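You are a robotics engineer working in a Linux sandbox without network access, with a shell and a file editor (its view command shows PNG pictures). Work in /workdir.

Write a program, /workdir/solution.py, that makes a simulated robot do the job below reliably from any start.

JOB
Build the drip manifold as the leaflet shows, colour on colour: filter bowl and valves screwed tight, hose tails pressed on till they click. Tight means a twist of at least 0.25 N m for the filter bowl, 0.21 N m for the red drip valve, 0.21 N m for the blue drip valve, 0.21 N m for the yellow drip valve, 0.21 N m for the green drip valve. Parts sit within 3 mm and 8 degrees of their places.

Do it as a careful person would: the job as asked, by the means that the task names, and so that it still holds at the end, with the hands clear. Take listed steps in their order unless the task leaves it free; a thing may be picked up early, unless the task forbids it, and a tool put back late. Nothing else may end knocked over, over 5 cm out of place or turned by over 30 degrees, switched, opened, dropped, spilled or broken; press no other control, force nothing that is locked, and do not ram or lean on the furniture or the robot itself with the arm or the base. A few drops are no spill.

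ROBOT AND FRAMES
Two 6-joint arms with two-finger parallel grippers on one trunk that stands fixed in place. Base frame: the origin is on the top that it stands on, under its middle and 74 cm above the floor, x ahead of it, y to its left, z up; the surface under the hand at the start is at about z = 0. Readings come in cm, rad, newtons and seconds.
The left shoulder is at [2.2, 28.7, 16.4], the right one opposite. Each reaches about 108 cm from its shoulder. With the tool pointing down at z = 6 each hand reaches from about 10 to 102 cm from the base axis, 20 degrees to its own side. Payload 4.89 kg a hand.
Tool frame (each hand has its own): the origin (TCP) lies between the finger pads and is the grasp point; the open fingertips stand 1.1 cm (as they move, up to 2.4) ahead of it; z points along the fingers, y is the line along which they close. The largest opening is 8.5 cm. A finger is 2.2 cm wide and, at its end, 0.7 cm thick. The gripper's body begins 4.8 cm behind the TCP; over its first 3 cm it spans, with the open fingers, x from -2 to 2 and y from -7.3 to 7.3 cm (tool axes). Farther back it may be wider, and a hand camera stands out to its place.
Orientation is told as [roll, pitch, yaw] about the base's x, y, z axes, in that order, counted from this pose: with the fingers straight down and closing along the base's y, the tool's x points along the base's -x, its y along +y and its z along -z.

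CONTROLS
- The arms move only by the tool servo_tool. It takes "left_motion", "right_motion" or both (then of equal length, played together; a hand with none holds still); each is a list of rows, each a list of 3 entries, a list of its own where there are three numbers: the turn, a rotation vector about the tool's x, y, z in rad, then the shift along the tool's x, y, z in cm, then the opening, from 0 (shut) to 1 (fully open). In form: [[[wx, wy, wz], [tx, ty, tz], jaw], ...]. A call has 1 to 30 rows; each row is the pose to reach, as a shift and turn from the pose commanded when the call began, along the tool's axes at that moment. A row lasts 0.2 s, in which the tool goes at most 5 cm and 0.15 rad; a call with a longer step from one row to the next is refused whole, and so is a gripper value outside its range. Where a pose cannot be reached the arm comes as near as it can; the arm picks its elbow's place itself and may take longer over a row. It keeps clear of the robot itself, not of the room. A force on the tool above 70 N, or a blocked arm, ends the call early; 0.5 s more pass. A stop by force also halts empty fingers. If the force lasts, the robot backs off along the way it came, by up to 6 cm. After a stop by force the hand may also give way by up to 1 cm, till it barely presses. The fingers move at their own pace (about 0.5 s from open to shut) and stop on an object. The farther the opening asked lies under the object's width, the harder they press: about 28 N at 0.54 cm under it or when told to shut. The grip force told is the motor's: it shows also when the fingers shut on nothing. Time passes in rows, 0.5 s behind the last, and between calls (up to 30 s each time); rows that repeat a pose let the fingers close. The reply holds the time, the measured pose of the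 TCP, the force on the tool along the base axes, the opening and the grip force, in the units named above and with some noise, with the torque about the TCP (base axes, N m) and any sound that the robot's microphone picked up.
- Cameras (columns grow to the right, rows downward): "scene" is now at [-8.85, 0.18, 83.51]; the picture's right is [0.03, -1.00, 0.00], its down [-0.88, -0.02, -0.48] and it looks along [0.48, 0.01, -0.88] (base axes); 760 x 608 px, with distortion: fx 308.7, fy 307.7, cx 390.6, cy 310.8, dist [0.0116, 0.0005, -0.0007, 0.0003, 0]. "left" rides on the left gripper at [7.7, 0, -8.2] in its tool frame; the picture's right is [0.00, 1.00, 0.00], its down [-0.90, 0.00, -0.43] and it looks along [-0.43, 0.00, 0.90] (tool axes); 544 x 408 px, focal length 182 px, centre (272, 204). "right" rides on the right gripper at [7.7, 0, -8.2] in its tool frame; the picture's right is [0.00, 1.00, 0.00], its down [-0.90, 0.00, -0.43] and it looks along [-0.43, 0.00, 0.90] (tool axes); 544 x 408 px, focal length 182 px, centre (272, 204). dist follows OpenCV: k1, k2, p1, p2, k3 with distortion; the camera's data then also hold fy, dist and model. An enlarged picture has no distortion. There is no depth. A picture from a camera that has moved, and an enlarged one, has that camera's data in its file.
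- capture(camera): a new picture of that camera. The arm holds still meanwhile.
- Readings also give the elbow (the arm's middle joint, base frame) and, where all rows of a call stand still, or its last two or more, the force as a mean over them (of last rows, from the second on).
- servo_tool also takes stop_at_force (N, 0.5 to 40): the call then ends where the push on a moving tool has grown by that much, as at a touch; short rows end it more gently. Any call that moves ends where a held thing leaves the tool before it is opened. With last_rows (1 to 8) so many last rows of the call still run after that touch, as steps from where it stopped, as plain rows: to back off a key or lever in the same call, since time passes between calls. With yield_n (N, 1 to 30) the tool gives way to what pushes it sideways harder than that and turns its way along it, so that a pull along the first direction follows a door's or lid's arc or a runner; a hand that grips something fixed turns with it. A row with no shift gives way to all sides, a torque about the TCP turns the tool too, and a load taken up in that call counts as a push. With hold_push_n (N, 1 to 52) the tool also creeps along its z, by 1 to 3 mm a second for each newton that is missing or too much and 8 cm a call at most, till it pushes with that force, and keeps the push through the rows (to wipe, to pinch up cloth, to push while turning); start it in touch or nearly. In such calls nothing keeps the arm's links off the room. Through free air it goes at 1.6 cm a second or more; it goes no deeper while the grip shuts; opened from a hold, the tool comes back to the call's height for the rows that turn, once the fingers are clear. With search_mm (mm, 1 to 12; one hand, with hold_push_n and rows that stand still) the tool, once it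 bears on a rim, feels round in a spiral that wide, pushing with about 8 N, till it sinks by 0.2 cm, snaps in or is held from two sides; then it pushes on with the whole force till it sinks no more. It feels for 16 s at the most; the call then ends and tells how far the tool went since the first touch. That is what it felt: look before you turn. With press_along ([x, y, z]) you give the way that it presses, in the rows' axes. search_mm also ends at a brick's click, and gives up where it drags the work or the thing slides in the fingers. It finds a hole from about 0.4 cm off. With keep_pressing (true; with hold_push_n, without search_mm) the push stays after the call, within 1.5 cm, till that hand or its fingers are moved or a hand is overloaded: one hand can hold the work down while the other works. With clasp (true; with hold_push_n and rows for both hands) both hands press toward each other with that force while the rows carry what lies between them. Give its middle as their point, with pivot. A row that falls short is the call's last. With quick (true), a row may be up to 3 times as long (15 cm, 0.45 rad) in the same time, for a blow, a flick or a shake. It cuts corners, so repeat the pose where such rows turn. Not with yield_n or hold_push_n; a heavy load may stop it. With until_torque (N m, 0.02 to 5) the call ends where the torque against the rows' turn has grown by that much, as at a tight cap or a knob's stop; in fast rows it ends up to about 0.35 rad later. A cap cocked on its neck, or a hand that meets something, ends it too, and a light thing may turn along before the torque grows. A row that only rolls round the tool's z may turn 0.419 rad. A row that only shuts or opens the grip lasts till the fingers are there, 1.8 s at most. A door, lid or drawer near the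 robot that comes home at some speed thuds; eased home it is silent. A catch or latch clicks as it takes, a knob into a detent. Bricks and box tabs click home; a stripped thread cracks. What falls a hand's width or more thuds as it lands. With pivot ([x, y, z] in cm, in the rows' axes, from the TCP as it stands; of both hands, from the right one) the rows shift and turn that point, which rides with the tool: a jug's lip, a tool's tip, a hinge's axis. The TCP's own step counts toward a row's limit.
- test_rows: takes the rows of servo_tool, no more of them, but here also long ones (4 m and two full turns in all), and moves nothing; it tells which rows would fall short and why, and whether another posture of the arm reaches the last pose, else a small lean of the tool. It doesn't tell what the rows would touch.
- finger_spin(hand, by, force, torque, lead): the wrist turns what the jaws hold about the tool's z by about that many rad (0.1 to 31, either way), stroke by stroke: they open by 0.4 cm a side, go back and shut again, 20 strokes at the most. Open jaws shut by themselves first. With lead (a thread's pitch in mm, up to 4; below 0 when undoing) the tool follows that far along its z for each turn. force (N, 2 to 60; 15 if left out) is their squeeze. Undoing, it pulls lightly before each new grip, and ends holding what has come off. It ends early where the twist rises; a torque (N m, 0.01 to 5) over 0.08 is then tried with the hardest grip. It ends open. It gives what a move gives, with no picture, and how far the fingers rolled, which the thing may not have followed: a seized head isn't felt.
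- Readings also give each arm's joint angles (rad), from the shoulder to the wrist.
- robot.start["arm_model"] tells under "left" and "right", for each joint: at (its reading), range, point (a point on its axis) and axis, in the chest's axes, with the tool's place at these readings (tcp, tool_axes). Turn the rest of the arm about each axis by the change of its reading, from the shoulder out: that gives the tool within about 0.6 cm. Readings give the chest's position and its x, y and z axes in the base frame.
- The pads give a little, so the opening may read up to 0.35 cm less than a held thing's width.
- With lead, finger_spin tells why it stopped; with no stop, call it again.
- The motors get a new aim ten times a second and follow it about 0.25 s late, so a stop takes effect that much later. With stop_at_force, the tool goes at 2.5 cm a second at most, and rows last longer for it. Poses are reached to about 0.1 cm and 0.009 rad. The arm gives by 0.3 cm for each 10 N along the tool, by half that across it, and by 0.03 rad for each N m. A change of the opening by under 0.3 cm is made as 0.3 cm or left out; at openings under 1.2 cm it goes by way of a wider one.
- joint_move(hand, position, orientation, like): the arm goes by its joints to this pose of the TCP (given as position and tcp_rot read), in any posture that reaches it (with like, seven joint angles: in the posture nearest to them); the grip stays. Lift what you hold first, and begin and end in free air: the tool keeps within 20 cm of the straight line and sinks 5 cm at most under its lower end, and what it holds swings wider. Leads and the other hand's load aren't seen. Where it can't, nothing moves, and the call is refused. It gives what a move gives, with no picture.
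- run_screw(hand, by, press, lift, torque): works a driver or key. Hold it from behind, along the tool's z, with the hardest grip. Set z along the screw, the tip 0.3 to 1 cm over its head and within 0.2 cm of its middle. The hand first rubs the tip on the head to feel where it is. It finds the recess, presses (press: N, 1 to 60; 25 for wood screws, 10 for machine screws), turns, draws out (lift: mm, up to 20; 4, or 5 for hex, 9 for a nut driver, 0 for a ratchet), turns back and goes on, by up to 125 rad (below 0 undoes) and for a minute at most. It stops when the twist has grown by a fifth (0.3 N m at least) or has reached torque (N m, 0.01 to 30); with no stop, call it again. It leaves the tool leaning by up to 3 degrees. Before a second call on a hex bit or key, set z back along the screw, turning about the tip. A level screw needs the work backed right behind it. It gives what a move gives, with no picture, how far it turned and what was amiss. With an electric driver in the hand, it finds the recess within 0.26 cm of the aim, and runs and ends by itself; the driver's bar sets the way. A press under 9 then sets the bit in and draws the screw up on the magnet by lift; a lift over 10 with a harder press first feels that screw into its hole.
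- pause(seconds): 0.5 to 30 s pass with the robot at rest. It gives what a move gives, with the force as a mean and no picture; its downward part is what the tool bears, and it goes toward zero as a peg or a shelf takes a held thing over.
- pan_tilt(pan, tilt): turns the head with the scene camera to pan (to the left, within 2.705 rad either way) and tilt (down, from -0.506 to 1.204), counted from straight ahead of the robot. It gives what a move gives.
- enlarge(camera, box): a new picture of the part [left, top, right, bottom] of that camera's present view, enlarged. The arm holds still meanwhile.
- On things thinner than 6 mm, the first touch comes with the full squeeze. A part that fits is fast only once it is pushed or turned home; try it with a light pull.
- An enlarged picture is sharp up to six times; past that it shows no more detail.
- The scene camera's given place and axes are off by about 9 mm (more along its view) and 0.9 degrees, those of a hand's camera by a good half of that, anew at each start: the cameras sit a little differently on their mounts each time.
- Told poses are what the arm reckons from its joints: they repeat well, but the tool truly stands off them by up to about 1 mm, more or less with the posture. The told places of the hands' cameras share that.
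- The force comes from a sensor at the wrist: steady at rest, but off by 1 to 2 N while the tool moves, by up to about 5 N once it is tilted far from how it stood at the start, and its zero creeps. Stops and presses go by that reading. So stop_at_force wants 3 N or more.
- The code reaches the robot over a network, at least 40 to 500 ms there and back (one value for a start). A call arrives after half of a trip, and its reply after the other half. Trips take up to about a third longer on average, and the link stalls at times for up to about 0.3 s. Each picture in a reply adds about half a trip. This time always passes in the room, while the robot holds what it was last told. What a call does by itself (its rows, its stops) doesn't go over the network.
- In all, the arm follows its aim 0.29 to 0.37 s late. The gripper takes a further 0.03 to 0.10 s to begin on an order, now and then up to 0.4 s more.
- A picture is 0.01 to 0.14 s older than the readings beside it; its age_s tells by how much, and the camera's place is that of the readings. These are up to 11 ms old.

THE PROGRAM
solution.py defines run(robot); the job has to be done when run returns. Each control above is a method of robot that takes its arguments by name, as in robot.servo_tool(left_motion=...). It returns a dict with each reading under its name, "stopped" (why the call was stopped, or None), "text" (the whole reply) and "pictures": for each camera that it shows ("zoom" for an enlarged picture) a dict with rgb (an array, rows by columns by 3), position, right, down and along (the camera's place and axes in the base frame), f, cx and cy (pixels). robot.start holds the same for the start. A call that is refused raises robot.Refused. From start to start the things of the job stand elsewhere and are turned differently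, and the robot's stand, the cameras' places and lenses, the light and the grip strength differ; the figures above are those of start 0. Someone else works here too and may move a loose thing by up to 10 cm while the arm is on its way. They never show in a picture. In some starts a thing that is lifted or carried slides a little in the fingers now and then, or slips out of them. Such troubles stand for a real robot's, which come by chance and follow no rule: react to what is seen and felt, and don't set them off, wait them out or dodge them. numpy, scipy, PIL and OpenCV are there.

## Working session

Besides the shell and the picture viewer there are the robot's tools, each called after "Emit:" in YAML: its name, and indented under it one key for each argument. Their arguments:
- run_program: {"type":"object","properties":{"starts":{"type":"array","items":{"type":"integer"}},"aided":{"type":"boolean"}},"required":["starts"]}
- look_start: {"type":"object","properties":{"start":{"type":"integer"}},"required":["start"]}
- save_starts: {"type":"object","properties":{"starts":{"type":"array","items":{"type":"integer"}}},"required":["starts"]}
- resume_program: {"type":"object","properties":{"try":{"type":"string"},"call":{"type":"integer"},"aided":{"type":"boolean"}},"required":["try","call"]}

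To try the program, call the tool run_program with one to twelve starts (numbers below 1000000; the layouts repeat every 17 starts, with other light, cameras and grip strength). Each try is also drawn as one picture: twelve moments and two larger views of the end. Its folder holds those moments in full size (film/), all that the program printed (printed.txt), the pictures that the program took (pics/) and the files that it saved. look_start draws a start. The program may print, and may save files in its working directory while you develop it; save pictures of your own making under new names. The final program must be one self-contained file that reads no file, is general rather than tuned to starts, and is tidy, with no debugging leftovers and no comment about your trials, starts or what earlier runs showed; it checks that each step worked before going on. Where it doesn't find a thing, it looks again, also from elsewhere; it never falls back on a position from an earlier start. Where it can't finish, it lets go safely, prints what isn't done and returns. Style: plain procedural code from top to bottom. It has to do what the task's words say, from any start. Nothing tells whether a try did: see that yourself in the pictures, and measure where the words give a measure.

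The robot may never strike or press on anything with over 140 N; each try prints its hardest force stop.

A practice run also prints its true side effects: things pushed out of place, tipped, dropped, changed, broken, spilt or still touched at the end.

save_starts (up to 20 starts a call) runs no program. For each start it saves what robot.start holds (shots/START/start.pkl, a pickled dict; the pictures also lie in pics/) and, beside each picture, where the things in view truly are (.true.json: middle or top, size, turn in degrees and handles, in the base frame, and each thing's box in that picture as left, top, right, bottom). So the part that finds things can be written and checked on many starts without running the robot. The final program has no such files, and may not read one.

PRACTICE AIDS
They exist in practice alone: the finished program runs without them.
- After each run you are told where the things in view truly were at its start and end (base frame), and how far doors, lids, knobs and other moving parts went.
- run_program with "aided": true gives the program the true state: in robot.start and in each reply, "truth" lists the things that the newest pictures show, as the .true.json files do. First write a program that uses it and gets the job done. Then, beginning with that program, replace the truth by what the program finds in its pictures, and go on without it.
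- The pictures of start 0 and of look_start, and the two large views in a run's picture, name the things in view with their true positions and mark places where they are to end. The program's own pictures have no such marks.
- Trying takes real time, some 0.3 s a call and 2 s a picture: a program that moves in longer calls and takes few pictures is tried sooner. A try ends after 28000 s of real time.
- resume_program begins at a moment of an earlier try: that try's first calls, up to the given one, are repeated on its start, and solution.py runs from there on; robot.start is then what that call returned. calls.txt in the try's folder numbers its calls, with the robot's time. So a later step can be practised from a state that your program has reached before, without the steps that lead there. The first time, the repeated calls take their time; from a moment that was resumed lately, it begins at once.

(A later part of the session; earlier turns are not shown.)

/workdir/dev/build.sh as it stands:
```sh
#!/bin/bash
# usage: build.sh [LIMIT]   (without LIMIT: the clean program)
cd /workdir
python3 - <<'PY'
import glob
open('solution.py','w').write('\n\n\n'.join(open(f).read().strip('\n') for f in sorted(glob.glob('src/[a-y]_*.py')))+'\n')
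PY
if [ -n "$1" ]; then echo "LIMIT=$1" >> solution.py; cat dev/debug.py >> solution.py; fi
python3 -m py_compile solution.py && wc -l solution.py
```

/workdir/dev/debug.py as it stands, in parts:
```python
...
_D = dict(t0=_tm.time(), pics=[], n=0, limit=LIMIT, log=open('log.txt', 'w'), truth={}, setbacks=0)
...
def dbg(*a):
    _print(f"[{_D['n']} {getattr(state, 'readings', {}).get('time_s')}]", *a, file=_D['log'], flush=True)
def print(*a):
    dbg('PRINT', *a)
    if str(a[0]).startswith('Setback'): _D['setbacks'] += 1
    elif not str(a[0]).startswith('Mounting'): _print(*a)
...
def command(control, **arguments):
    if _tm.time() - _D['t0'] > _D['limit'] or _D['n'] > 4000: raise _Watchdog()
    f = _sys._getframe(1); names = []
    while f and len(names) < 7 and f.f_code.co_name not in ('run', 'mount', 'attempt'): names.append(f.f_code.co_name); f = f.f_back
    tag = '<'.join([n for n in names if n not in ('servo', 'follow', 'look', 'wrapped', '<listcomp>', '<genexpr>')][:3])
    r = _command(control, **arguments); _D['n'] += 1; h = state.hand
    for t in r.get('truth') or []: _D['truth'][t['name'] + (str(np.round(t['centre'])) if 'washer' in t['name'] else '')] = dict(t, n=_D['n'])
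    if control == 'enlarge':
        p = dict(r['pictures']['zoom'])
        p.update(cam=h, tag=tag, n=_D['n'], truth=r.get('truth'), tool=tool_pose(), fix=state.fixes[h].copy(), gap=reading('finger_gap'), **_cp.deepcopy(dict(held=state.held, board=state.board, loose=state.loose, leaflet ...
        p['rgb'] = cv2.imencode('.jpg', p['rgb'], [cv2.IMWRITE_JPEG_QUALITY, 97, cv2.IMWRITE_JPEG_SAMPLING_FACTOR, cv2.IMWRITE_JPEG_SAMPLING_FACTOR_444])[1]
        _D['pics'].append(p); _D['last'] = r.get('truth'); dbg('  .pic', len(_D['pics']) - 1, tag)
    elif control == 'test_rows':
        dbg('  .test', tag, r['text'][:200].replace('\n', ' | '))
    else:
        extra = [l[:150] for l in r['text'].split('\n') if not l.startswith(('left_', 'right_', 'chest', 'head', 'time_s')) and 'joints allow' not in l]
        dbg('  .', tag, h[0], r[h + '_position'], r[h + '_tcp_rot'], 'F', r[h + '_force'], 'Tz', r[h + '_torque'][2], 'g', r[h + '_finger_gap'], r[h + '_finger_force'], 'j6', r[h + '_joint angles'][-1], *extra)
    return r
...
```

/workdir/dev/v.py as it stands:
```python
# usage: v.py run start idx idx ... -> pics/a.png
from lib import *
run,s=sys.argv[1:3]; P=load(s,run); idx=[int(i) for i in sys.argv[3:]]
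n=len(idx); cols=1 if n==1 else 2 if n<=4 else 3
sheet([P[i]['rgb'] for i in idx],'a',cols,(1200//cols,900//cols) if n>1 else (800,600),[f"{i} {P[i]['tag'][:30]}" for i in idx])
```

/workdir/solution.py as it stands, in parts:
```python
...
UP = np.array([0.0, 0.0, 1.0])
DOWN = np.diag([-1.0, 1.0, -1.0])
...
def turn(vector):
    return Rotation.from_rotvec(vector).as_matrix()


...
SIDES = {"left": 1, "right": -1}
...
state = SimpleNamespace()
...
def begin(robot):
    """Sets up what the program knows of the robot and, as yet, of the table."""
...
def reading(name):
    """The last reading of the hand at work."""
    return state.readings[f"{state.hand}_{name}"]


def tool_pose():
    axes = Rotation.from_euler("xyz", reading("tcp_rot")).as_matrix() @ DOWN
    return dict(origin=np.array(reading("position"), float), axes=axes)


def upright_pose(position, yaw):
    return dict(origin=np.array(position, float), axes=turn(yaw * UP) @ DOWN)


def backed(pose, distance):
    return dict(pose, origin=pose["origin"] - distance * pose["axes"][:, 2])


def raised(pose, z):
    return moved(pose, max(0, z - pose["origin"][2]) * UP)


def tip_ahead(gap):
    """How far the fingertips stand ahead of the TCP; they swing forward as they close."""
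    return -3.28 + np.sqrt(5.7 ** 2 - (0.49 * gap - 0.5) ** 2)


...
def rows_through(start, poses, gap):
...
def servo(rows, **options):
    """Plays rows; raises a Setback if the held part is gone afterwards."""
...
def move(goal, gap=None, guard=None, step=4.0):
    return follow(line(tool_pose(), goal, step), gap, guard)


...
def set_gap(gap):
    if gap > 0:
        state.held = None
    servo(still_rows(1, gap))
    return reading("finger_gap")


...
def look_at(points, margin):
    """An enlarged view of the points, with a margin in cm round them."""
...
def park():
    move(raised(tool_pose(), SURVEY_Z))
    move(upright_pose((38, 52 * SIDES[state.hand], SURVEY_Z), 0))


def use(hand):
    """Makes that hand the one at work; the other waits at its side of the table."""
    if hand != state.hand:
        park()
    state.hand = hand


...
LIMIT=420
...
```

View /workdir/pics/a.png

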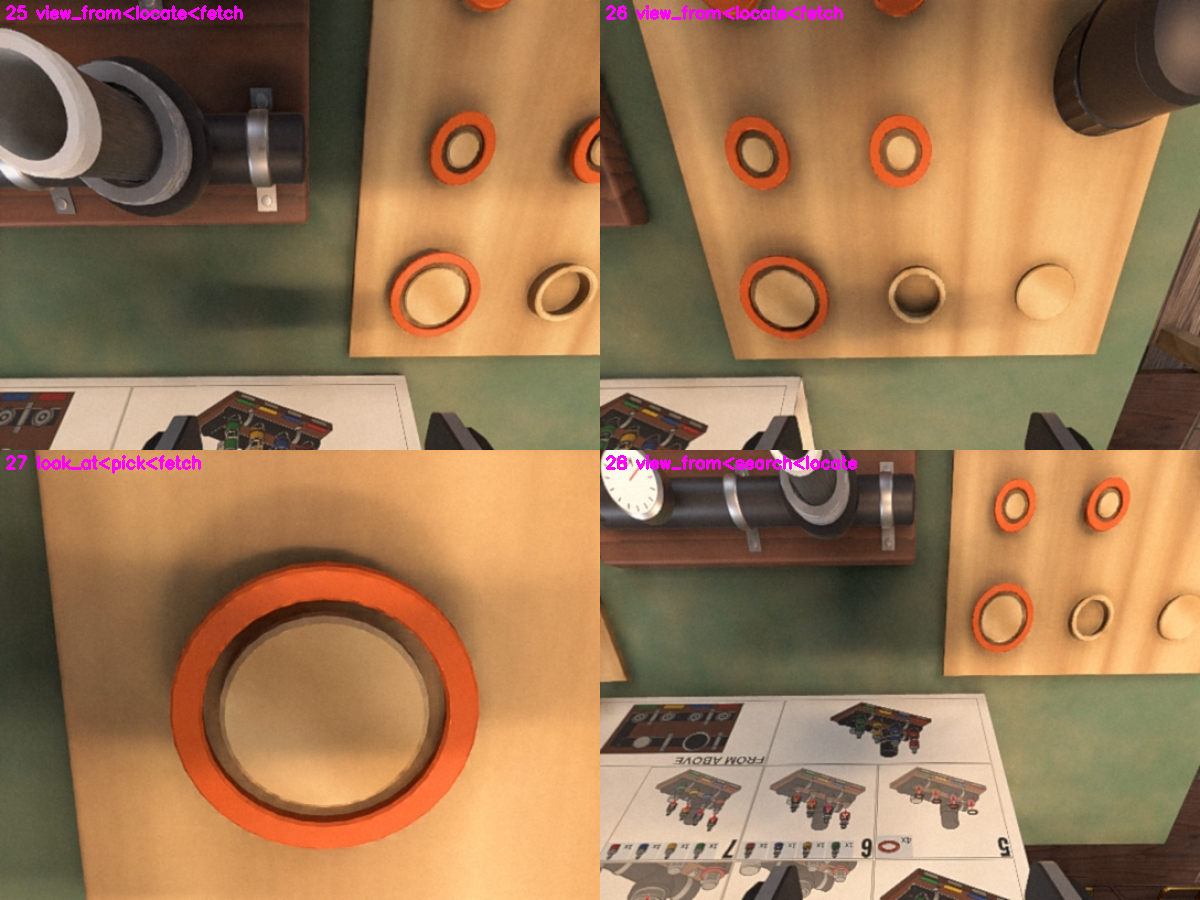

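```bash
cd /workdir && cat > dev/x1.py <<'EOF'
def T(name):
    r=command('capture',camera='scene'); L=[t for t in r['truth'] if t['name']==name]
    if not L: r=command('capture',camera='left'); L=[t for t in r['truth'] if t['name']==name]
    return L[0]
def run(robot):
    begin(robot)
    for hand in SIDES: use(hand)
    park(); state.hand='left'
    X=np.array(T('filter seal')['centre'])+[0.03,0.03,-0.02]; sc=T('filter screen')['centre']
    mode={49.3:0,49.0:1,42.7:2}.get(sc[0],3); print('mode',mode)
    state.hand='right'
    R=turn(np.pi/2*UP)@turn([0,-(1.3-0.4453),0])@DOWN; cam=state.cameras['right']
    p=X-R@cam['axes'][:,2]*30-R@cam['eye']
    if mode==0: move(upright_pose(p*(1,1,0)+30*UP,np.pi/2)); move(dict(origin=p+10*UP,axes=R)); move(dict(origin=p,axes=R)); look_at(X,3); look_at(X+[-8,0,0],3)
    def shots():
        if mode==0: state.hand='right'; look_at(X+0.5*UP,3)
        state.hand='left'; look_at(X,4); dbg('TRUE',[(t['centre'],t['tilt']) for t in _D['last'] if 'seal' in t['name']])
    state.hand='left'
    for tipz,gap,yaw in {0:[(1.3,0,np.pi/2)],1:[(1.0,5.3,0)],2:[(1.0,0,0)],3:[(1.75,0,0.2),(1.75,5.3,0.2)]}[mode]:
        P=upright_pose([*X[:2],tipz+tip_ahead(5.6)],yaw)
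        move(raised(P,25),6.8); move(backed(P,4),6.8); move(P,guard=5); set_gap(5.9); set_gap(gap); shots(); command('pause',seconds=3)
        for dz in (0.2,0.4,0.7,1.0,1.5,3):
            servo(rows_through(tool_pose(),[backed(P,dz)],gap)); shots()
            if reading('finger_force')<1 or reading('finger_gap')<1: break
        command('pause',seconds=5); move(backed(P,12)); command('pause',seconds=5)
EOF
cat > dev/xbuild.sh <<'EOF'
#!/bin/bash
cd /workdir; dev/build.sh >/dev/null; cat $1 >> solution.py; echo "LIMIT=$2" >> solution.py; cat dev/debug.py >> solution.py; python3 -m py_compile solution.py
EOF
chmod +x dev/xbuild.sh; dev/xbuild.sh dev/x1.py 200
```

```text
(no output)
```

Emit:
run_program:
  starts: [14,2,0,9]
  aided: true

```text
start 14: the program ran to its end; ended at 9 s after 7 calls; force stops 0; side effects: none; picture: runs/011_start14/film.png
truly, at the start (base frame, cm): manifold board middle [32.3, 12.0, 4.0], turned -90.0 degrees; filter seal middle [44.8, 33.5, 1.9], turned -90.0 degrees; filter screen middle [49.3, 39.7, 3.7], turned 15.0 degrees; valve washer middle [36.8, 41.0, 1.9], turned -90.0 degrees; valve washer middle [36.8, 33.5, 1.9], turned -90.0 degrees; valve washer middle [29.8, 41.0, 1.9], turned -90.0 degrees; valve washer middle [29.8, 33.5, 1.9], turned -90.0 degrees; red drip valve middle [45.6, -17.8, 3.8], turned -153.0 degrees; red hose tail middle [31.7, -15.5, 3.4], turned 44.0 degrees; blue drip valve middle [48.4, -8.9, 3.8], turned -176.0 degrees; blue hose tail middle [38.4, -20.8, 3.4], turned -14.0 degrees; yellow drip valve middle [41.7, -30.6, 3.8], turned -35.0 degrees; yellow hose tail middle [39.4, -8.2, 3.4], turned -26.0 degrees; green drip valve middle [30.6, -26.9, 3.8], turned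 -52.0 degrees; green hose tail middle [48.5, -28.1, 3.4], turned 49.0 degrees; jar sealer switch middle [89.5, 26.0, 15.8], turned to -0.0 degrees (shut 0.0, open 50.0)
truly, at the end (base frame, cm): manifold board middle [32.3, 12.0, 4.0], turned -90.0 degrees; filter seal middle [44.8, 33.5, 1.9], turned -90.0 degrees; filter screen middle [49.3, 39.7, 3.7], turned 15.0 degrees; valve washer middle [36.8, 41.0, 1.9], turned -90.0 degrees; valve washer middle [36.8, 33.5, 1.9], turned -90.0 degrees; valve washer middle [29.8, 33.5, 1.9], turned -90.0 degrees; red drip valve middle [45.6, -17.8, 3.8], turned -153.0 degrees; red hose tail middle [31.7, -15.5, 3.4], turned 44.0 degrees; blue drip valve middle [48.4, -8.9, 3.8], turned -176.0 degrees; blue hose tail middle [38.4, -20.8, 3.4], turned -14.0 degrees; yellow drip valve middle [41.7, -30.6, 3.8], turned -35.0 degrees; yellow hose tail middle [39.4, -8.2, 3.4], turned -26.0 degrees; green drip valve middle [30.6, -26.9, 3.8], turned -52.0 degrees; green hose tail middle [48.5, -28.1, 3.4], turned 49.0 degrees; brown shorts middle [31.1, -48.2, 3.2], its own corners (two of the hem, then the upper outer ends) [[26.8, -44.3, 0.1], [28.8, -55.0, 0.1], [31.6, -56.1, 2.3], [22.5, -45.0, 0.1]], the middle of its top edge [32.4, -56.2, 5.1], 21% lying open; filter parts board middle [33.3, 42.0, 1.1], turned -90.0 degrees
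truly, parts that move: jar sealer switch turns from 0 (shut) to 50 (open) degrees: -0 at the start, -0 to -0 on the way, -0 at the end
Traceback (most recent call last):
  File "solution.py", line 1563, in run
    try: _run(robot)
         ~~~~^^^^^^^
  File "solution.py", line 1474, in run
    X=np.array(T('filter seal')['centre'])+[0.03,0.03,-0.02]; sc=T('filter screen')['centre']
               ~^^^^^^^^^^^^^^^
  File "solution.py", line 1467, in T
    r=command('capture',camera='scene'); L=[t for t in r['truth'] if t['name']==name]
  File "solution.py", line 1521, in command
    dbg('  .', tag, h[0], r[h + '_position'], r[h + '_tcp_rot'], 'F', r[h + '_force'], 'Tz', r[h + '_torque'][2], 'g', r[h + '_finger_gap'], r[h + '_finger_force'], 'j6', r[h + '_joint angles'][-1], *extra)
                          ~^^^^^^^^^^^^^^^^^
KeyError: 'left_position'

real 9 cpu 0 pics 0 setbacks 0 mounted 0

start 2: the program ran to its end; ended at 9 s after 7 calls; force stops 0; side effects: none; picture: runs/011_start2/film.png
truly, at the start (base frame, cm): manifold board middle [32.3, 2.0, 4.0], turned -90.0 degrees; filter seal middle [44.8, 23.5, 1.9], turned -90.0 degrees; filter screen middle [49.0, 34.0, 3.7], turned 70.0 degrees; valve washer middle [36.8, 31.0, 1.9], turned -90.0 degrees; valve washer middle [36.8, 23.5, 1.9], turned -90.0 degrees; valve washer middle [29.8, 31.0, 1.9], turned -90.0 degrees; valve washer middle [29.8, 23.5, 1.9], turned -90.0 degrees; filter bowl middle [40.6, 47.1, 4.0], turned 179.0 degrees; red drip valve middle [44.2, -29.9, 3.8], turned 12.0 degrees; red hose tail middle [27.9, -24.9, 3.4], turned 21.0 degrees; blue drip valve middle [47.6, 3.2, 2.9], turned -104.0 degrees; blue hose tail middle [30.5, -40.2, 3.4], turned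 -62.0 degrees; yellow drip valve middle [48.1, -37.4, 3.8], turned 40.0 degrees; yellow hose tail middle [42.9, -24.5, 3.4], turned 151.0 degrees; green drip valve middle [39.4, -41.3, 3.8], turned -30.0 degrees; green hose tail middle [41.8, -34.9, 3.4], turned -87.0 degrees
truly, at the end (base frame, cm): manifold board middle [32.3, 2.0, 4.0], turned -90.0 degrees; filter seal middle [44.8, 23.5, 1.9], turned -90.0 degrees; filter screen middle [49.0, 34.0, 3.7], turned 70.0 degrees; valve washer middle [36.8, 31.0, 1.9], turned -90.0 degrees; valve washer middle [36.8, 23.5, 1.9], turned -90.0 degrees; valve washer middle [29.8, 31.0, 1.9], turned -90.0 degrees; valve washer middle [29.8, 23.5, 1.9], turned -90.0 degrees; filter bowl middle [40.6, 47.1, 4.0], turned 179.0 degrees; red drip valve middle [44.2, -29.9, 3.8], turned 12.0 degrees; red hose tail middle [27.9, -24.9, 3.4], turned 21.0 degrees; blue drip valve middle [47.6, 3.2, 2.9], turned -104.0 degrees; blue hose tail middle [30.5, -40.2, 3.4], turned -62.0 degrees; yellow drip valve middle [48.1, -37.4, 3.8], turned 40.0 degrees; yellow hose tail middle [42.9, -24.5, 3.4], turned 151.0 degrees; green drip valve middle [39.4, -41.3, 3.8], turned -30.0 degrees; green hose tail middle [41.8, -34.9, 3.4], turned -87.0 degrees
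Traceback (most recent call last):
  File "solution.py", line 1563, in run
    try: _run(robot)
         ~~~~^^^^^^^
  File "solution.py", line 1474, in run
    X=np.array(T('filter seal')['centre'])+[0.03,0.03,-0.02]; sc=T('filter screen')['centre']
               ~^^^^^^^^^^^^^^^
  File "solution.py", line 1467, in T
    r=command('capture',camera='scene'); L=[t for t in r['truth'] if t['name']==name]
  File "solution.py", line 1521, in command
    dbg('  .', tag, h[0], r[h + '_position'], r[h + '_tcp_rot'], 'F', r[h + '_force'], 'Tz', r[h + '_torque'][2], 'g', r[h + '_finger_gap'], r[h + '_finger_force'], 'j6', r[h + '_joint angles'][-1], *extra)
                          ~^^^^^^^^^^^^^^^^^
KeyError: 'left_position'

real 8 cpu 0 pics 0 setbacks 0 mounted 0

start 0: the program ran to its end; ended at 10 s after 7 calls; force stops 0; side effects: none; picture: runs/011_start0/film.png
truly, at the start (base frame, cm): manifold board middle [32.3, 2.0, 4.0], turned -90.0 degrees; filter seal middle [44.8, 23.5, 1.9], turned -90.0 degrees; filter screen middle [42.7, 37.3, 3.7], turned 103.0 degrees; valve washer middle [36.8, 31.0, 1.9], turned -90.0 degrees; valve washer middle [36.8, 23.5, 1.9], turned -90.0 degrees; valve washer middle [29.8, 31.0, 1.9], turned -90.0 degrees; valve washer middle [29.8, 23.5, 1.9], turned -90.0 degrees; filter bowl middle [33.6, 38.4, 4.3], turned -16.0 degrees; red drip valve middle [52.6, -47.5, 1.4], turned 114.0 degrees; red hose tail middle [40.7, -20.1, 3.4], turned 106.0 degrees; blue drip valve middle [45.6, 14.1, 2.9], turned 167.0 degrees; blue hose tail middle [38.8, -46.7, 1.5], turned -9.0 degrees; yellow drip valve middle [35.7, -33.9, 3.8], turned -76.0 degrees; yellow hose tail middle [35.1, -25.7, 3.4], turned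 65.0 degrees; green drip valve middle [46.0, -24.0, 3.8], turned 160.0 degrees; green hose tail middle [52.8, -31.7, 1.4], turned -99.0 degrees
truly, at the end (base frame, cm): manifold board middle [32.3, 2.0, 4.0], turned -90.0 degrees; filter seal middle [44.8, 23.5, 1.9], turned -90.0 degrees; filter screen middle [42.7, 37.3, 3.7], turned 103.0 degrees; valve washer middle [36.8, 31.0, 1.9], turned -90.0 degrees; valve washer middle [36.8, 23.5, 1.9], turned -90.0 degrees; valve washer middle [29.8, 31.0, 1.9], turned -90.0 degrees; valve washer middle [29.8, 23.5, 1.9], turned -90.0 degrees; filter bowl middle [33.6, 38.4, 4.3], turned -16.0 degrees; red drip valve middle [52.6, -47.5, 1.4], turned 114.0 degrees; red hose tail middle [40.7, -20.1, 3.4], turned 106.0 degrees; blue drip valve middle [45.6, 14.1, 2.9], turned 167.0 degrees; blue hose tail middle [38.8, -46.7, 1.5], turned -9.0 degrees; yellow drip valve middle [35.7, -33.9, 3.8], turned -76.0 degrees; yellow hose tail middle [35.1, -25.7, 3.4], turned 65.0 degrees; green drip valve middle [46.0, -24.0, 3.8], turned 160.0 degrees; green hose tail middle [52.8, -31.7, 1.4], turned -99.0 degrees
Traceback (most recent call last):
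  File "solution.py", line 1563, in run
    try: _run(robot)
         ~~~~^^^^^^^
  File "solution.py", line 1474, in run
    X=np.array(T('filter seal')['centre'])+[0.03,0.03,-0.02]; sc=T('filter screen')['centre']
               ~^^^^^^^^^^^^^^^
  File "solution.py", line 1467, in T
    r=command('capture',camera='scene'); L=[t for t in r['truth'] if t['name']==name]
  File "solution.py", line 1521, in command
    dbg('  .', tag, h[0], r[h + '_position'], r[h + '_tcp_rot'], 'F', r[h + '_force'], 'Tz', r[h + '_torque'][2], 'g', r[h + '_finger_gap'], r[h + '_finger_force'], 'j6', r[h + '_joint angles'][-1], *extra)
                          ~^^^^^^^^^^^^^^^^^
KeyError: 'left_position'

real 10 cpu 0 pics 0 setbacks 0 mounted 0

start 9: the program ran to its end; ended at 9 s after 7 calls; force stops 0; side effects: none; picture: runs/011_start9/film.png
truly, at the start (base frame, cm): manifold board middle [32.3, 2.0, 4.0], turned -90.0 degrees; filter seal middle [44.8, 23.5, 1.9], turned -90.0 degrees; filter screen middle [31.2, 42.5, 3.7], turned -108.0 degrees; valve washer middle [36.8, 31.0, 1.9], turned -90.0 degrees; valve washer middle [36.8, 23.5, 1.9], turned -90.0 degrees; valve washer middle [29.8, 31.0, 1.9], turned -90.0 degrees; valve washer middle [29.8, 23.5, 1.9], turned -90.0 degrees; filter bowl middle [46.1, 46.7, 4.1], turned 12.0 degrees; red drip valve middle [42.6, -29.8, 3.8], turned -146.0 degrees; red hose tail middle [37.1, -26.5, 3.4], turned 77.0 degrees; blue drip valve middle [47.8, -18.7, 3.8], turned 116.0 degrees; blue hose tail middle [30.5, -27.9, 3.4], turned 126.0 degrees; yellow drip valve middle [46.9, -40.7, 3.8], turned 88.0 degrees; yellow hose tail middle [34.2, -20.8, 3.4], turned 29.0 degrees; green drip valve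 middle [34.3, -33.5, 3.8], turned 103.0 degrees; green hose tail middle [56.5, -26.6, 2.5], turned -100.0 degrees
truly, at the end (base frame, cm): manifold board middle [32.3, 2.0, 4.0], turned -90.0 degrees; filter seal middle [44.8, 23.5, 1.9], turned -90.0 degrees; filter screen middle [31.2, 42.5, 3.7], turned -108.0 degrees; valve washer middle [36.8, 31.0, 1.9], turned -90.0 degrees; valve washer middle [36.8, 23.5, 1.9], turned -90.0 degrees; valve washer middle [29.8, 31.0, 1.9], turned -90.0 degrees; valve washer middle [29.8, 23.5, 1.9], turned -90.0 degrees; filter bowl middle [46.1, 46.7, 4.1], turned 12.0 degrees; red drip valve middle [42.6, -29.8, 3.8], turned -146.0 degrees; red hose tail middle [37.1, -26.5, 3.4], turned 77.0 degrees; blue drip valve middle [47.8, -18.7, 3.8], turned 116.0 degrees; blue hose tail middle [30.5, -27.9, 3.4], turned 126.0 degrees; yellow drip valve middle [46.9, -40.7, 3.8], turned 88.0 degrees; yellow hose tail middle [34.2, -20.8, 3.4], turned 29.0 degrees; green drip valve middle [34.3, -33.5, 3.8], turned 103.0 degrees; green hose tail middle [56.5, -26.6, 2.5], turned -100.0 degrees
Traceback (most recent call last):
  File "solution.py", line 1563, in run
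    try: _run(robot)
         ~~~~^^^^^^^
  File "solution.py", line 1474, in run
    X=np.array(T('filter seal')['centre'])+[0.03,0.03,-0.02]; sc=T('filter screen')['centre']
               ~^^^^^^^^^^^^^^^
  File "solution.py", line 1467, in T
    r=command('capture',camera='scene'); L=[t for t in r['truth'] if t['name']==name]
  File "solution.py", line 1521, in command
    dbg('  .', tag, h[0], r[h + '_position'], r[h + '_tcp_rot'], 'F', r[h + '_force'], 'Tz', r[h + '_torque'][2], 'g', r[h + '_finger_gap'], r[h + '_finger_force'], 'j6', r[h + '_joint angles'][-1], *extra)
                          ~^^^^^^^^^^^^^^^^^
KeyError: 'left_position'

real 9 cpu 0 pics 0 setbacks 0 mounted 0
```

```bash
cd /workdir && sed -i "s/^    elif control == 'test_rows':/    elif control == 'capture': pass\n    elif control == 'test_rows':/" dev/debug.py && dev/xbuild.sh dev/x1.py 200
```

```text
(no output)
```

Emit:
run_program:
  starts: [14]
  aided: true

```text
start 14: the program ran to its end; ended at 55 s after 42 calls; force stops 0; side effects: drip seal is still touched; picture: runs/012_start14/film.png
truly, at the start (base frame, cm): manifold board middle [32.3, 12.0, 4.0], turned -90.0 degrees; filter seal middle [44.8, 33.5, 1.9], turned -90.0 degrees; filter screen middle [49.3, 39.7, 3.7], turned 15.0 degrees; valve washer middle [36.8, 41.0, 1.9], turned -90.0 degrees; valve washer middle [36.8, 33.5, 1.9], turned -90.0 degrees; valve washer middle [29.8, 41.0, 1.9], turned -90.0 degrees; valve washer middle [29.8, 33.5, 1.9], turned -90.0 degrees; red drip valve middle [45.6, -17.8, 3.8], turned -153.0 degrees; red hose tail middle [31.7, -15.5, 3.4], turned 44.0 degrees; blue drip valve middle [48.4, -8.9, 3.8], turned -176.0 degrees; blue hose tail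 middle [38.4, -20.8, 3.4], turned -14.0 degrees; yellow drip valve middle [41.7, -30.6, 3.8], turned -35.0 degrees; yellow hose tail middle [39.4, -8.2, 3.4], turned -26.0 degrees; green drip valve middle [30.6, -26.9, 3.8], turned -52.0 degrees; green hose tail middle [48.5, -28.1, 3.4], turned 49.0 degrees; jar sealer switch middle [89.5, 26.0, 15.8], turned to -0.0 degrees (shut 0.0, open 50.0)
truly, at the end (base frame, cm): manifold board middle [32.3, 12.0, 4.0], turned -90.0 degrees; filter seal middle [44.8, 33.6, 13.1], turned -86.0 degrees; filter screen middle [49.4, 39.6, 3.7], turned 15.0 degrees; valve washer middle [36.9, 41.1, 1.9], turned -90.0 degrees; valve washer middle [36.9, 33.6, 1.9], turned -90.0 degrees; valve washer middle [29.9, 41.1, 1.9], turned -90.0 degrees; valve washer middle [29.9, 33.6, 1.9], turned -90.0 degrees; filter bowl middle [33.4, 51.7, 4.3], turned -5.0 degrees; red drip valve middle [45.6, -17.8, 3.8], turned -153.0 degrees; red hose tail middle [31.7, -15.5, 3.4], turned 44.0 degrees; blue drip valve middle [48.4, -8.9, 3.8], turned -176.0 degrees; blue hose tail middle [38.4, -20.8, 3.4], turned -14.0 degrees; yellow drip valve middle [41.7, -30.6, 3.8], turned -35.0 degrees; yellow hose tail middle [39.4, -8.2, 3.4], turned -26.0 degrees; green drip valve middle [30.6, -26.9, 3.8], turned -52.0 degrees; green hose tail middle [48.5, -28.1, 3.4], turned 49.0 degrees
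truly, parts that move: jar sealer switch turns from 0 (shut) to 50 (open) degrees: -0 at the start, -0 to -0 on the way, -0 at the end
mode 0
real 90 cpu 1 pics 16 setbacks 0 mounted 0
```

```bash
cd /workdir && grep -v '\.pic' runs/012_start14/log.txt | tail -24 | cut -c1-200; python3 dev/v.py 012 14 0 1 2 6 8 10 12 14 15
```

```text
[10 16.0]   . move r [44.81, 15.61, 20.45] [0.002, -0.859, 1.564] F [1.5, -0.8, -0.9] Tz 0.24 g 8.51 0.1 j6 -0.813
[11 17.4]   . move r [44.81, 15.72, 10.3] [0.003, -0.855, 1.573] F [1.9, -0.4, -1.9] Tz 0.22 g 8.51 0.0 j6 -0.826
[14 20.9]   . move l [44.86, 33.54, 25.0] [0.003, 0.002, 1.574] F [-0.1, 0.6, -0.2] Tz 0.02 g 6.84 0.1 j6 1.445
[15 22.7]   . move l [44.86, 33.54, 7.3] [0.004, 0.004, 1.573] F [0.0, -0.3, 0.6] Tz 0.02 g 6.84 0.0 j6 1.442
[16 25.1]   . move l [44.87, 33.59, 3.2] [-0.005, -0.007, 1.572] F [0.3, 0.2, 0.2] Tz 0.03 g 6.84 0.0 j6 1.445
[17 26.2]   . set_gap l [44.87, 33.59, 3.21] [-0.005, -0.007, 1.564] F [0.1, 0.0, 0.3] Tz 0.01 g 5.93 0.0 j6 1.436
[18 28.0]   . set_gap l [44.87, 33.59, 3.22] [-0.005, -0.007, 1.564] F [0.3, 0.0, 0.3] Tz 0.01 g 5.6 38.7 j6 1.436
[20 28.0] TRUE [([44.9, 33.5, 2.0], 3)]
[21 32.0]   .  l [44.87, 33.59, 3.22] [-0.005, -0.007, 1.564] F [0.0, 0.3, 0.3] Tz 0.01 g 5.6 38.6 j6 1.436
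[22 33.6]   .  l [44.85, 33.57, 3.48] [-0.002, 0.002, 1.572] F [0.0, 0.0, -0.3] Tz 0.01 g 5.53 38.9 j6 1.44
[24 33.6] TRUE [([44.9, 33.5, 2.1], 2)]
[25 35.6]   .  l [44.9, 33.48, 3.97] [0.0, 0.002, 1.572] F [-0.4, 0.2, 2.7] Tz 0.01 g 3.8 38.2 j6 1.443 stopped in row 1 (left hand): the held thing left the tool; the commanded pose is now the measur
[27 35.6] TRUE [([44.9, 33.5, 2.3], 0)]
[28 36.9]   .  l [44.9, 33.48, 3.96] [0.0, 0.0, 1.572] F [-1.2, -0.5, 6.2] Tz 0.01 g 3.8 38.6 j6 1.445
[30 36.9] TRUE [([44.9, 33.5, 2.3], 0)]
[31 38.3]   .  l [44.77, 33.58, 4.02] [0.0, 0.004, 1.572] F [0.0, -0.2, -3.6] Tz 0.08 g 3.8 37.8 j6 1.44
[33 38.3] TRUE [([44.8, 33.6, 2.4], 0)]
[34 39.6]   .  l [44.85, 33.57, 4.84] [-0.005, 0.0, 1.573] F [-0.4, 0.0, -4.7] Tz 0.02 g 3.8 38.3 j6 1.442
[36 39.6] TRUE [([44.9, 33.6, 3.2], 2)]
[37 41.6]   .  l [44.85, 33.45, 6.5] [0.009, -0.009, 1.562] F [0.0, -0.2, -0.2] Tz 0.0 g 2.6 38.2 j6 1.442
[39 41.6] TRUE [([44.8, 33.5, 4.5], 4)]
[40 47.6]   .  l [44.84, 33.44, 6.5] [0.007, -0.009, 1.562] F [0.1, 0.1, -0.1] Tz 0.01 g 2.6 38.4 j6 1.442
[41 49.0]   . move l [44.8, 33.64, 15.14] [0.003, 0.0, 1.572] F [0.1, 0.1, -0.8] Tz -0.01 g 2.6 39.0 j6 1.442
[42 54.6]   .  l [44.78, 33.63, 15.1] [-0.003, 0.005, 1.572] F [0.2, 0.2, -0.6] Tz -0.02 g 2.6 38.8 j6 1.436
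```

View /workdir/pics/a.png

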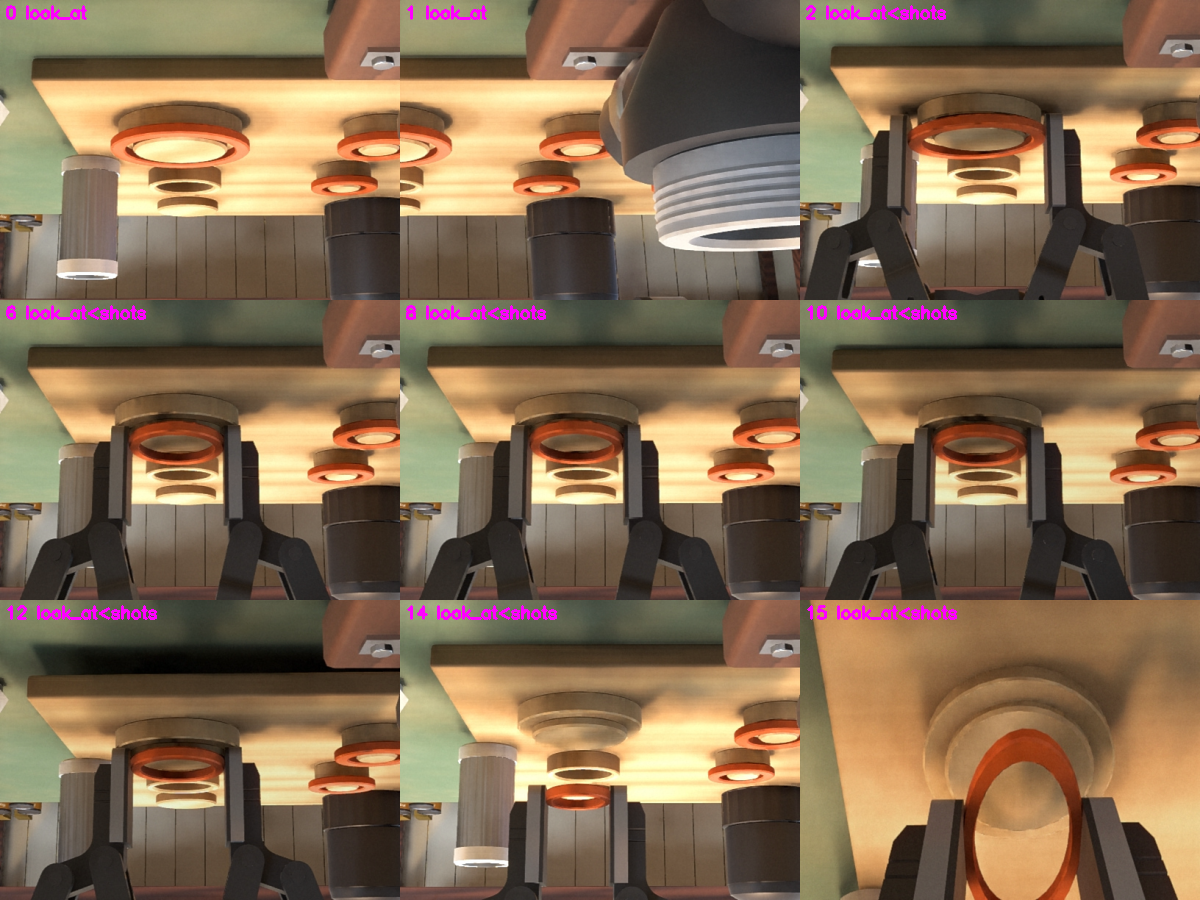

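```bash
cd /workdir
cat > dev/x2.py <<'EOF'
def T(name):
    r=command('capture',camera='scene'); L=[t for t in r['truth'] if t['name']==name]
    if not L: r=command('capture',camera='left'); L=[t for t in r['truth'] if t['name']==name]
    return L[0]
def run(robot):
    begin(robot)
    for hand in SIDES: use(hand)
    park(); state.hand='left'
    X=np.array(T('filter seal')['centre'])+[0.03,0.03,-0.02]
    def shots():
        look_at(tool_pose()['origin']-1.5*UP,3); t=[(t['centre'],t['tilt'],t['size']) for t in _D['last'] if 'seal' in t['name']]; dbg('TRUE',t); return t[0][0][2] if t else 0
    for tipz,gap,step in [(1.2,5.25,0.1),(1.2,5.25,0.8),(1.2,5.05,0.1),(1.7,4.6,0.1),(1.2,5.4,0.1),(1.2,4.6,0.5)]:
        dbg('VARIANT',tipz,gap,step)
        P=upright_pose([*X[:2],tipz+tip_ahead(5.6)],0)
        move(raised(P,10),6.8); move(backed(P,2),6.8); move(P,guard=5); set_gap(5.9); set_gap(gap)
        servo(rows_through(tool_pose(),[backed(P,d) for d in np.arange(step,1.61,step)],gap)); command('pause',seconds=3)
        if shots()>2.6:
            servo(rows_through(tool_pose(),[backed(P,d) for d in (5,9,13,9,5,1.2)],gap)); command('pause',seconds=10); shots()
            for g in np.arange(gap+0.3,5.9,0.3):
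                set_gap(g)
                if shots()<2.5: break
        set_gap(6.8); move(backed(P,6))
EOF
dev/xbuild.sh dev/x2.py 400
```

```text
(no output)
```

Emit:
run_program:
  starts: [14]
  aided: true

```text
start 14: the program ran to its end; ended at 94 s after 67 calls; force stops 0; side effects: none; picture: runs/013_start14/film.png
truly, at the start (base frame, cm): manifold board middle [32.3, 12.0, 4.0], turned -90.0 degrees; filter seal middle [44.8, 33.5, 1.9], turned -90.0 degrees; filter screen middle [49.3, 39.7, 3.7], turned 15.0 degrees; valve washer middle [36.8, 41.0, 1.9], turned -90.0 degrees; valve washer middle [36.8, 33.5, 1.9], turned -90.0 degrees; valve washer middle [29.8, 41.0, 1.9], turned -90.0 degrees; valve washer middle [29.8, 33.5, 1.9], turned -90.0 degrees; red drip valve middle [45.6, -17.8, 3.8], turned -153.0 degrees; red hose tail middle [31.7, -15.5, 3.4], turned 44.0 degrees; blue drip valve middle [48.4, -8.9, 3.8], turned -176.0 degrees; blue hose tail middle [38.4, -20.8, 3.4], turned -14.0 degrees; yellow drip valve middle [41.7, -30.6, 3.8], turned -35.0 degrees; yellow hose tail middle [39.4, -8.2, 3.4], turned -26.0 degrees; green drip valve middle [30.6, -26.9, 3.8], turned -52.0 degrees; green hose tail middle [48.5, -28.1, 3.4], turned 49.0 degrees; jar sealer switch middle [89.5, 26.0, 15.8], turned to -0.0 degrees (shut 0.0, open 50.0)
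truly, at the end (base frame, cm): manifold board middle [32.3, 12.0, 4.0], turned -90.0 degrees; filter seal middle [44.8, 33.6, 1.9], turned -90.0 degrees; filter screen middle [49.3, 39.7, 3.7], turned 15.0 degrees; valve washer middle [36.8, 41.0, 1.9], turned -90.0 degrees; valve washer middle [36.8, 33.5, 1.9], turned -90.0 degrees; valve washer middle [29.8, 41.0, 1.9], turned -90.0 degrees; valve washer middle [29.8, 33.5, 1.9], turned -90.0 degrees; filter bowl middle [33.3, 51.6, 4.3], turned -4.0 degrees; red drip valve middle [45.6, -17.8, 3.8], turned -153.0 degrees; red hose tail middle [31.7, -15.5, 3.4], turned 44.0 degrees; blue drip valve middle [48.4, -8.9, 3.8], turned -176.0 degrees; blue hose tail middle [38.4, -20.8, 3.4], turned -14.0 degrees; yellow drip valve middle [41.7, -30.6, 3.8], turned -35.0 degrees; yellow hose tail middle [39.4, -8.2, 3.4], turned -26.0 degrees; green drip valve middle [30.6, -26.9, 3.8], turned -52.0 degrees; green hose tail middle [48.5, -28.1, 3.4], turned 49.0 degrees
truly, parts that move: jar sealer switch turns from 0 (shut) to 50 (open) degrees: -0 at the start, -0 to -0 on the way, -0 at the end
real 91 cpu 1 pics 6 setbacks 0 mounted 0
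```

```bash
cd /workdir && grep -v -E '\.pic|\. move' runs/013_start14/log.txt | sed -E 's/\[[-0-9., ]+\] F/F/; s/Tz [-0-9.]+ //; s/j6 [-0-9.]+//' | cut -c1-150 | tail -75
```

```text
[7 9.1] VARIANT 1.2 5.25 0.1
[11 15.5]   . set_gap l [44.83, 33.47, 3.19] F [-0.2, 0.0, 0.1] g 5.93 0.0 
[12 16.7]   . set_gap l [44.83, 33.47, 3.18] F [0.0, 0.2, 0.2] g 5.6 14.2 
[13 19.0]   .  l [44.82, 33.58, 4.05] F [0.1, 0.0, -0.1] g 5.4 0.6  stopped in row 10 (left hand): the held thing left the tool; the commanded pose is
[14 22.6]   .  l [44.84, 33.58, 4.12] F [-0.6, 0.3, 3.1] g 5.24 0.0 
[15 22.6] TRUE [([44.8, 33.6, 1.9], 0, [5.6, 5.6, 0.4])]
[16 24.0]   . set_gap l [44.82, 33.59, 4.02] F [0.0, 0.3, 0.0] g 6.84 0.1 
[17 25.2] VARIANT 1.2 5.25 0.8
[21 30.0]   . set_gap l [44.86, 33.52, 3.14] F [0.4, 0.0, 0.7] g 5.97 0.1 
[22 31.1]   . set_gap l [44.86, 33.52, 3.13] F [0.4, -0.2, 0.3] g 5.6 11.5 
[23 32.1]   .  l [44.85, 33.6, 4.78] F [0.1, 0.1, -0.5] g 5.21 0.1  stopped in row 2 (left hand): the held thing left the tool; the commanded pose is 
[24 35.7]   .  l [44.84, 33.6, 4.76] F [0.4, 0.0, -0.4] g 5.21 0.0 
[25 35.7] TRUE [([44.8, 33.6, 1.9], 0, [5.6, 5.6, 0.4])]
[26 37.1]   . set_gap l [44.84, 33.6, 4.76] F [0.4, -0.1, -0.4] g 6.8 0.0 
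[27 38.3] VARIANT 1.2 5.05 0.1
[31 43.3]   . set_gap l [44.88, 33.47, 3.18] F [0.0, 0.0, 0.4] g 5.93 0.0 
[32 44.4]   . set_gap l [44.88, 33.47, 3.17] F [0.1, 0.2, 0.4] g 5.6 22.2 
[33 46.3]   .  l [44.91, 33.56, 3.9] F [0.4, 0.0, 0.9] g 4.24 0.0  stopped in row 7 (left hand): the held thing left the tool; the commanded pose is n
[34 50.0]   .  l [44.89, 33.56, 3.58] F [0.2, -0.1, 0.3] g 5.6 22.8 
[35 50.0] TRUE [([44.8, 33.6, 2.0], 1, [5.6, 5.6, 0.4])]
[36 51.3]   . set_gap l [44.89, 33.56, 3.57] F [0.3, -0.1, 0.5] g 6.8 0.0 
[37 52.5] VARIANT 1.7 4.6 0.1
[41 57.3]   . set_gap l [44.85, 33.56, 3.69] F [-0.1, 0.1, 0.3] g 5.87 0.0 
[42 58.4]   . set_gap l [44.84, 33.56, 3.69] F [0.1, -0.1, 0.2] g 5.6 34.3 
[43 60.4]   .  l [44.83, 33.54, 4.43] F [0.3, -0.2, -0.6] g 4.6 0.1  stopped in row 8 (left hand): the held thing left the tool; the commanded pose is
[44 64.0]   .  l [44.84, 33.54, 4.43] F [0.1, 0.0, -0.6] g 4.6 0.1 
[45 64.0] TRUE [([44.8, 33.8, 1.9], 0, [5.6, 5.6, 0.4])]
[46 65.4]   . set_gap l [44.84, 33.54, 4.43] F [0.1, -0.2, -0.7] g 6.8 0.1 
[47 66.6] VARIANT 1.2 5.4 0.1
[51 71.4]   . set_gap l [44.87, 33.54, 3.19] F [0.2, -0.1, 0.3] g 5.87 0.0 
[52 72.6]   . set_gap l [44.87, 33.54, 3.18] F [0.0, -0.2, 0.3] g 5.6 5.8 
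[53 74.9]   .  l [44.84, 33.54, 4.02] F [0.1, 0.0, -0.4] g 5.43 1.8  stopped in row 9 (left hand): the held thing left the tool; the commanded pose is
[54 78.5]   .  l [44.84, 33.54, 4.05] F [-0.1, 0.0, 0.2] g 5.4 0.4 
[55 78.5] TRUE [([44.8, 33.6, 1.9], 0, [5.6, 5.6, 0.4])]
[56 79.8]   . set_gap l [44.84, 33.55, 4.05] F [0.0, 0.0, -0.5] g 6.8 0.0 
[57 81.0] VARIANT 1.2 4.6 0.5
[61 85.8]   . set_gap l [44.87, 33.56, 3.18] F [0.1, 0.0, 0.4] g 5.87 0.0 
[62 87.0]   . set_gap l [44.87, 33.56, 3.17] F [0.0, 0.1, 0.3] g 5.6 33.6 
[63 88.2]   .  l [44.86, 33.5, 4.66] F [-0.2, -0.1, -0.6] g 4.41 0.0  stopped in row 3 (left hand): the held thing left the tool; the commanded pose i
[64 91.8]   .  l [44.86, 33.51, 4.64] F [-0.4, 0.0, -0.4] g 4.67 0.1 
[65 91.8] TRUE [([44.8, 33.6, 1.9], 0, [5.6, 5.6, 0.4])]
[66 93.2]   . set_gap l [44.86, 33.51, 4.65] F [0.0, 0.0, -0.4] g 6.8 0.1 
```

```bash
cd /workdir && cat > dev/xh.py <<'EOF'
def T(name):
    r=command('capture',camera='scene'); L=[t for t in r['truth'] if t['name']==name]
    if not L: r=command('capture',camera='left'); L=[t for t in r['truth'] if t['name']==name]
    return L[0]
def shots(name='seal'):
    look_at(tool_pose()['origin']-1.5*UP,3.5); t=[(t['centre'],t['tilt']) for t in _D['last'] if name in t['name']]; dbg('TRUE',t); return np.array(t[0][0]) if t else np.zeros(3)
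def play(poses,gaps,**k):
    s=tool_pose(); return servo([rows_through(s,[p],g)[0] for p,g in zip(poses,np.broadcast_to(gaps,len(poses)))],**k)
def init(robot):
    begin(robot)
    for hand in SIDES: use(hand)
    park(); state.hand='left'
    return np.array(T('filter seal')['centre'])+[0.03,0.03,-0.02],{49.3:0,49.0:1,42.7:2}.get(T('filter screen')['centre'][0],3)
def down(X,tipz,yaw=0):
    P=upright_pose([*X[:2],tipz+tip_ahead(5.6)],yaw)
    move(backed(P,3),6.8); move(P,guard=5); set_gap(5.9); return P
EOF
cat dev/xh.py > dev/x3.py; cat >> dev/x3.py <<'EOF'
def run(robot):
    X,mode=init(robot); move(upright_pose(X+15*UP,0))
    if mode==0:
        for k in range(3):
            P=down(X,1.3,np.pi/2); set_gap(0)
            for dz in (0.2,0.4,0.7,1.0,1.5,3):
                play([backed(P,dz)],0)
                if reading('finger_gap')<1: break
            if reading('finger_gap')>1: break
            set_gap(6.8)
        F=np.array([41,47,0.88]); move(upright_pose(F+8*UP,np.pi/2)); move(upright_pose(F+3.6*UP,np.pi/2)); z=shots()[2]
        for g in np.arange(2.1,5.9,0.35):
            set_gap(g)
            if shots()[2]<1.2: break
        set_gap(6.8)
        for g in (5.2,4.8,4.0,5.4,0):
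            dbg('VARIANT flat',g); F=shots(); P=down(F,0.88+0.05+tip_ahead(max(g,2.6))-tip_ahead(5.6),np.pi/2); set_gap(g); shots(); play([backed(P,d) for d in (0.2,0.4,0.6)],g); command('pause',seconds=5)
            if shots()[2]>1.3: play([backed(P,d) for d in (5,9,13,9,5,0.6)],g); command('pause',seconds=10); shots()
            move(P); set_gap(6.8)
    if mode==1:
        for tipz,g in ((1.3,4.0),(1.5,4.0),(1.7,4.0),(1.5,4.5),(1.6,3.0)):
            dbg('VARIANT',tipz,g); P=down(X,tipz); set_gap(g)
            for dz in np.arange(0.15,1.0,0.12):
                play([backed(P,dz)],g); z=shots()[2]
                if reading('finger_gap')<5 and z<2: break
            if z>2.2: play([backed(P,dz) for dz in (2,4,2,1.5)],g); shots(); play([backed(P,1)],g)
            set_gap(6.8); shots()
    if mode==2:
        for tipz,g,dzs,gs in ((1.0,5.5,np.arange(0.1,1.7,0.1),5.5),(1.0,5.5,[1.6],5.5),(1.0,5.5,[4],5.0),(1.0,5.5,[4,8],[5.5,5.0]),(1.0,5.5,[4,8],0),(1.0,0,[4.9,9.8],0),(1.6,0,[4.9,9.8],0),(1.0,5.5,[0.2,0.4,0.6,0.8,1,1.2,1.4],[5.5,5.5,5.5,5.15,5.15,5.15,5.15])):
            dbg('VARIANT',tipz,g,dzs,gs); P=down(X,tipz); set_gap(g); play([backed(P,d) for d in dzs],gs); command('pause',seconds=2)
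            if shots()[2]>2.5: move(backed(P,1.6))
            set_gap(6.8)
            if np.linalg.norm(shots()-X)>0.6: break
EOF
dev/xbuild.sh dev/x3.py 500; cat > dev/lg.sh <<'EOF'
#!/bin/bash
grep -v -E '\.pic|\. move|set_gap<down' /workdir/runs/$1/log.txt | sed -E 's/\[[-0-9., ]+\] F \[[-0-9.]+, [-0-9.]+, /Fz [/; s/Tz [-0-9.]+ //; s/j6 [-0-9.]+//; s/^\[[0-9. ]+\] +//; s/\(left hand\)//; s/; the comm.*//' | cut -c1-130 | awk '/^TRUE/{printf "  %s",$0;next}{printf "\n%s",$0}'
EOF
chmod +x dev/lg.sh
```

```text
(no output)
```

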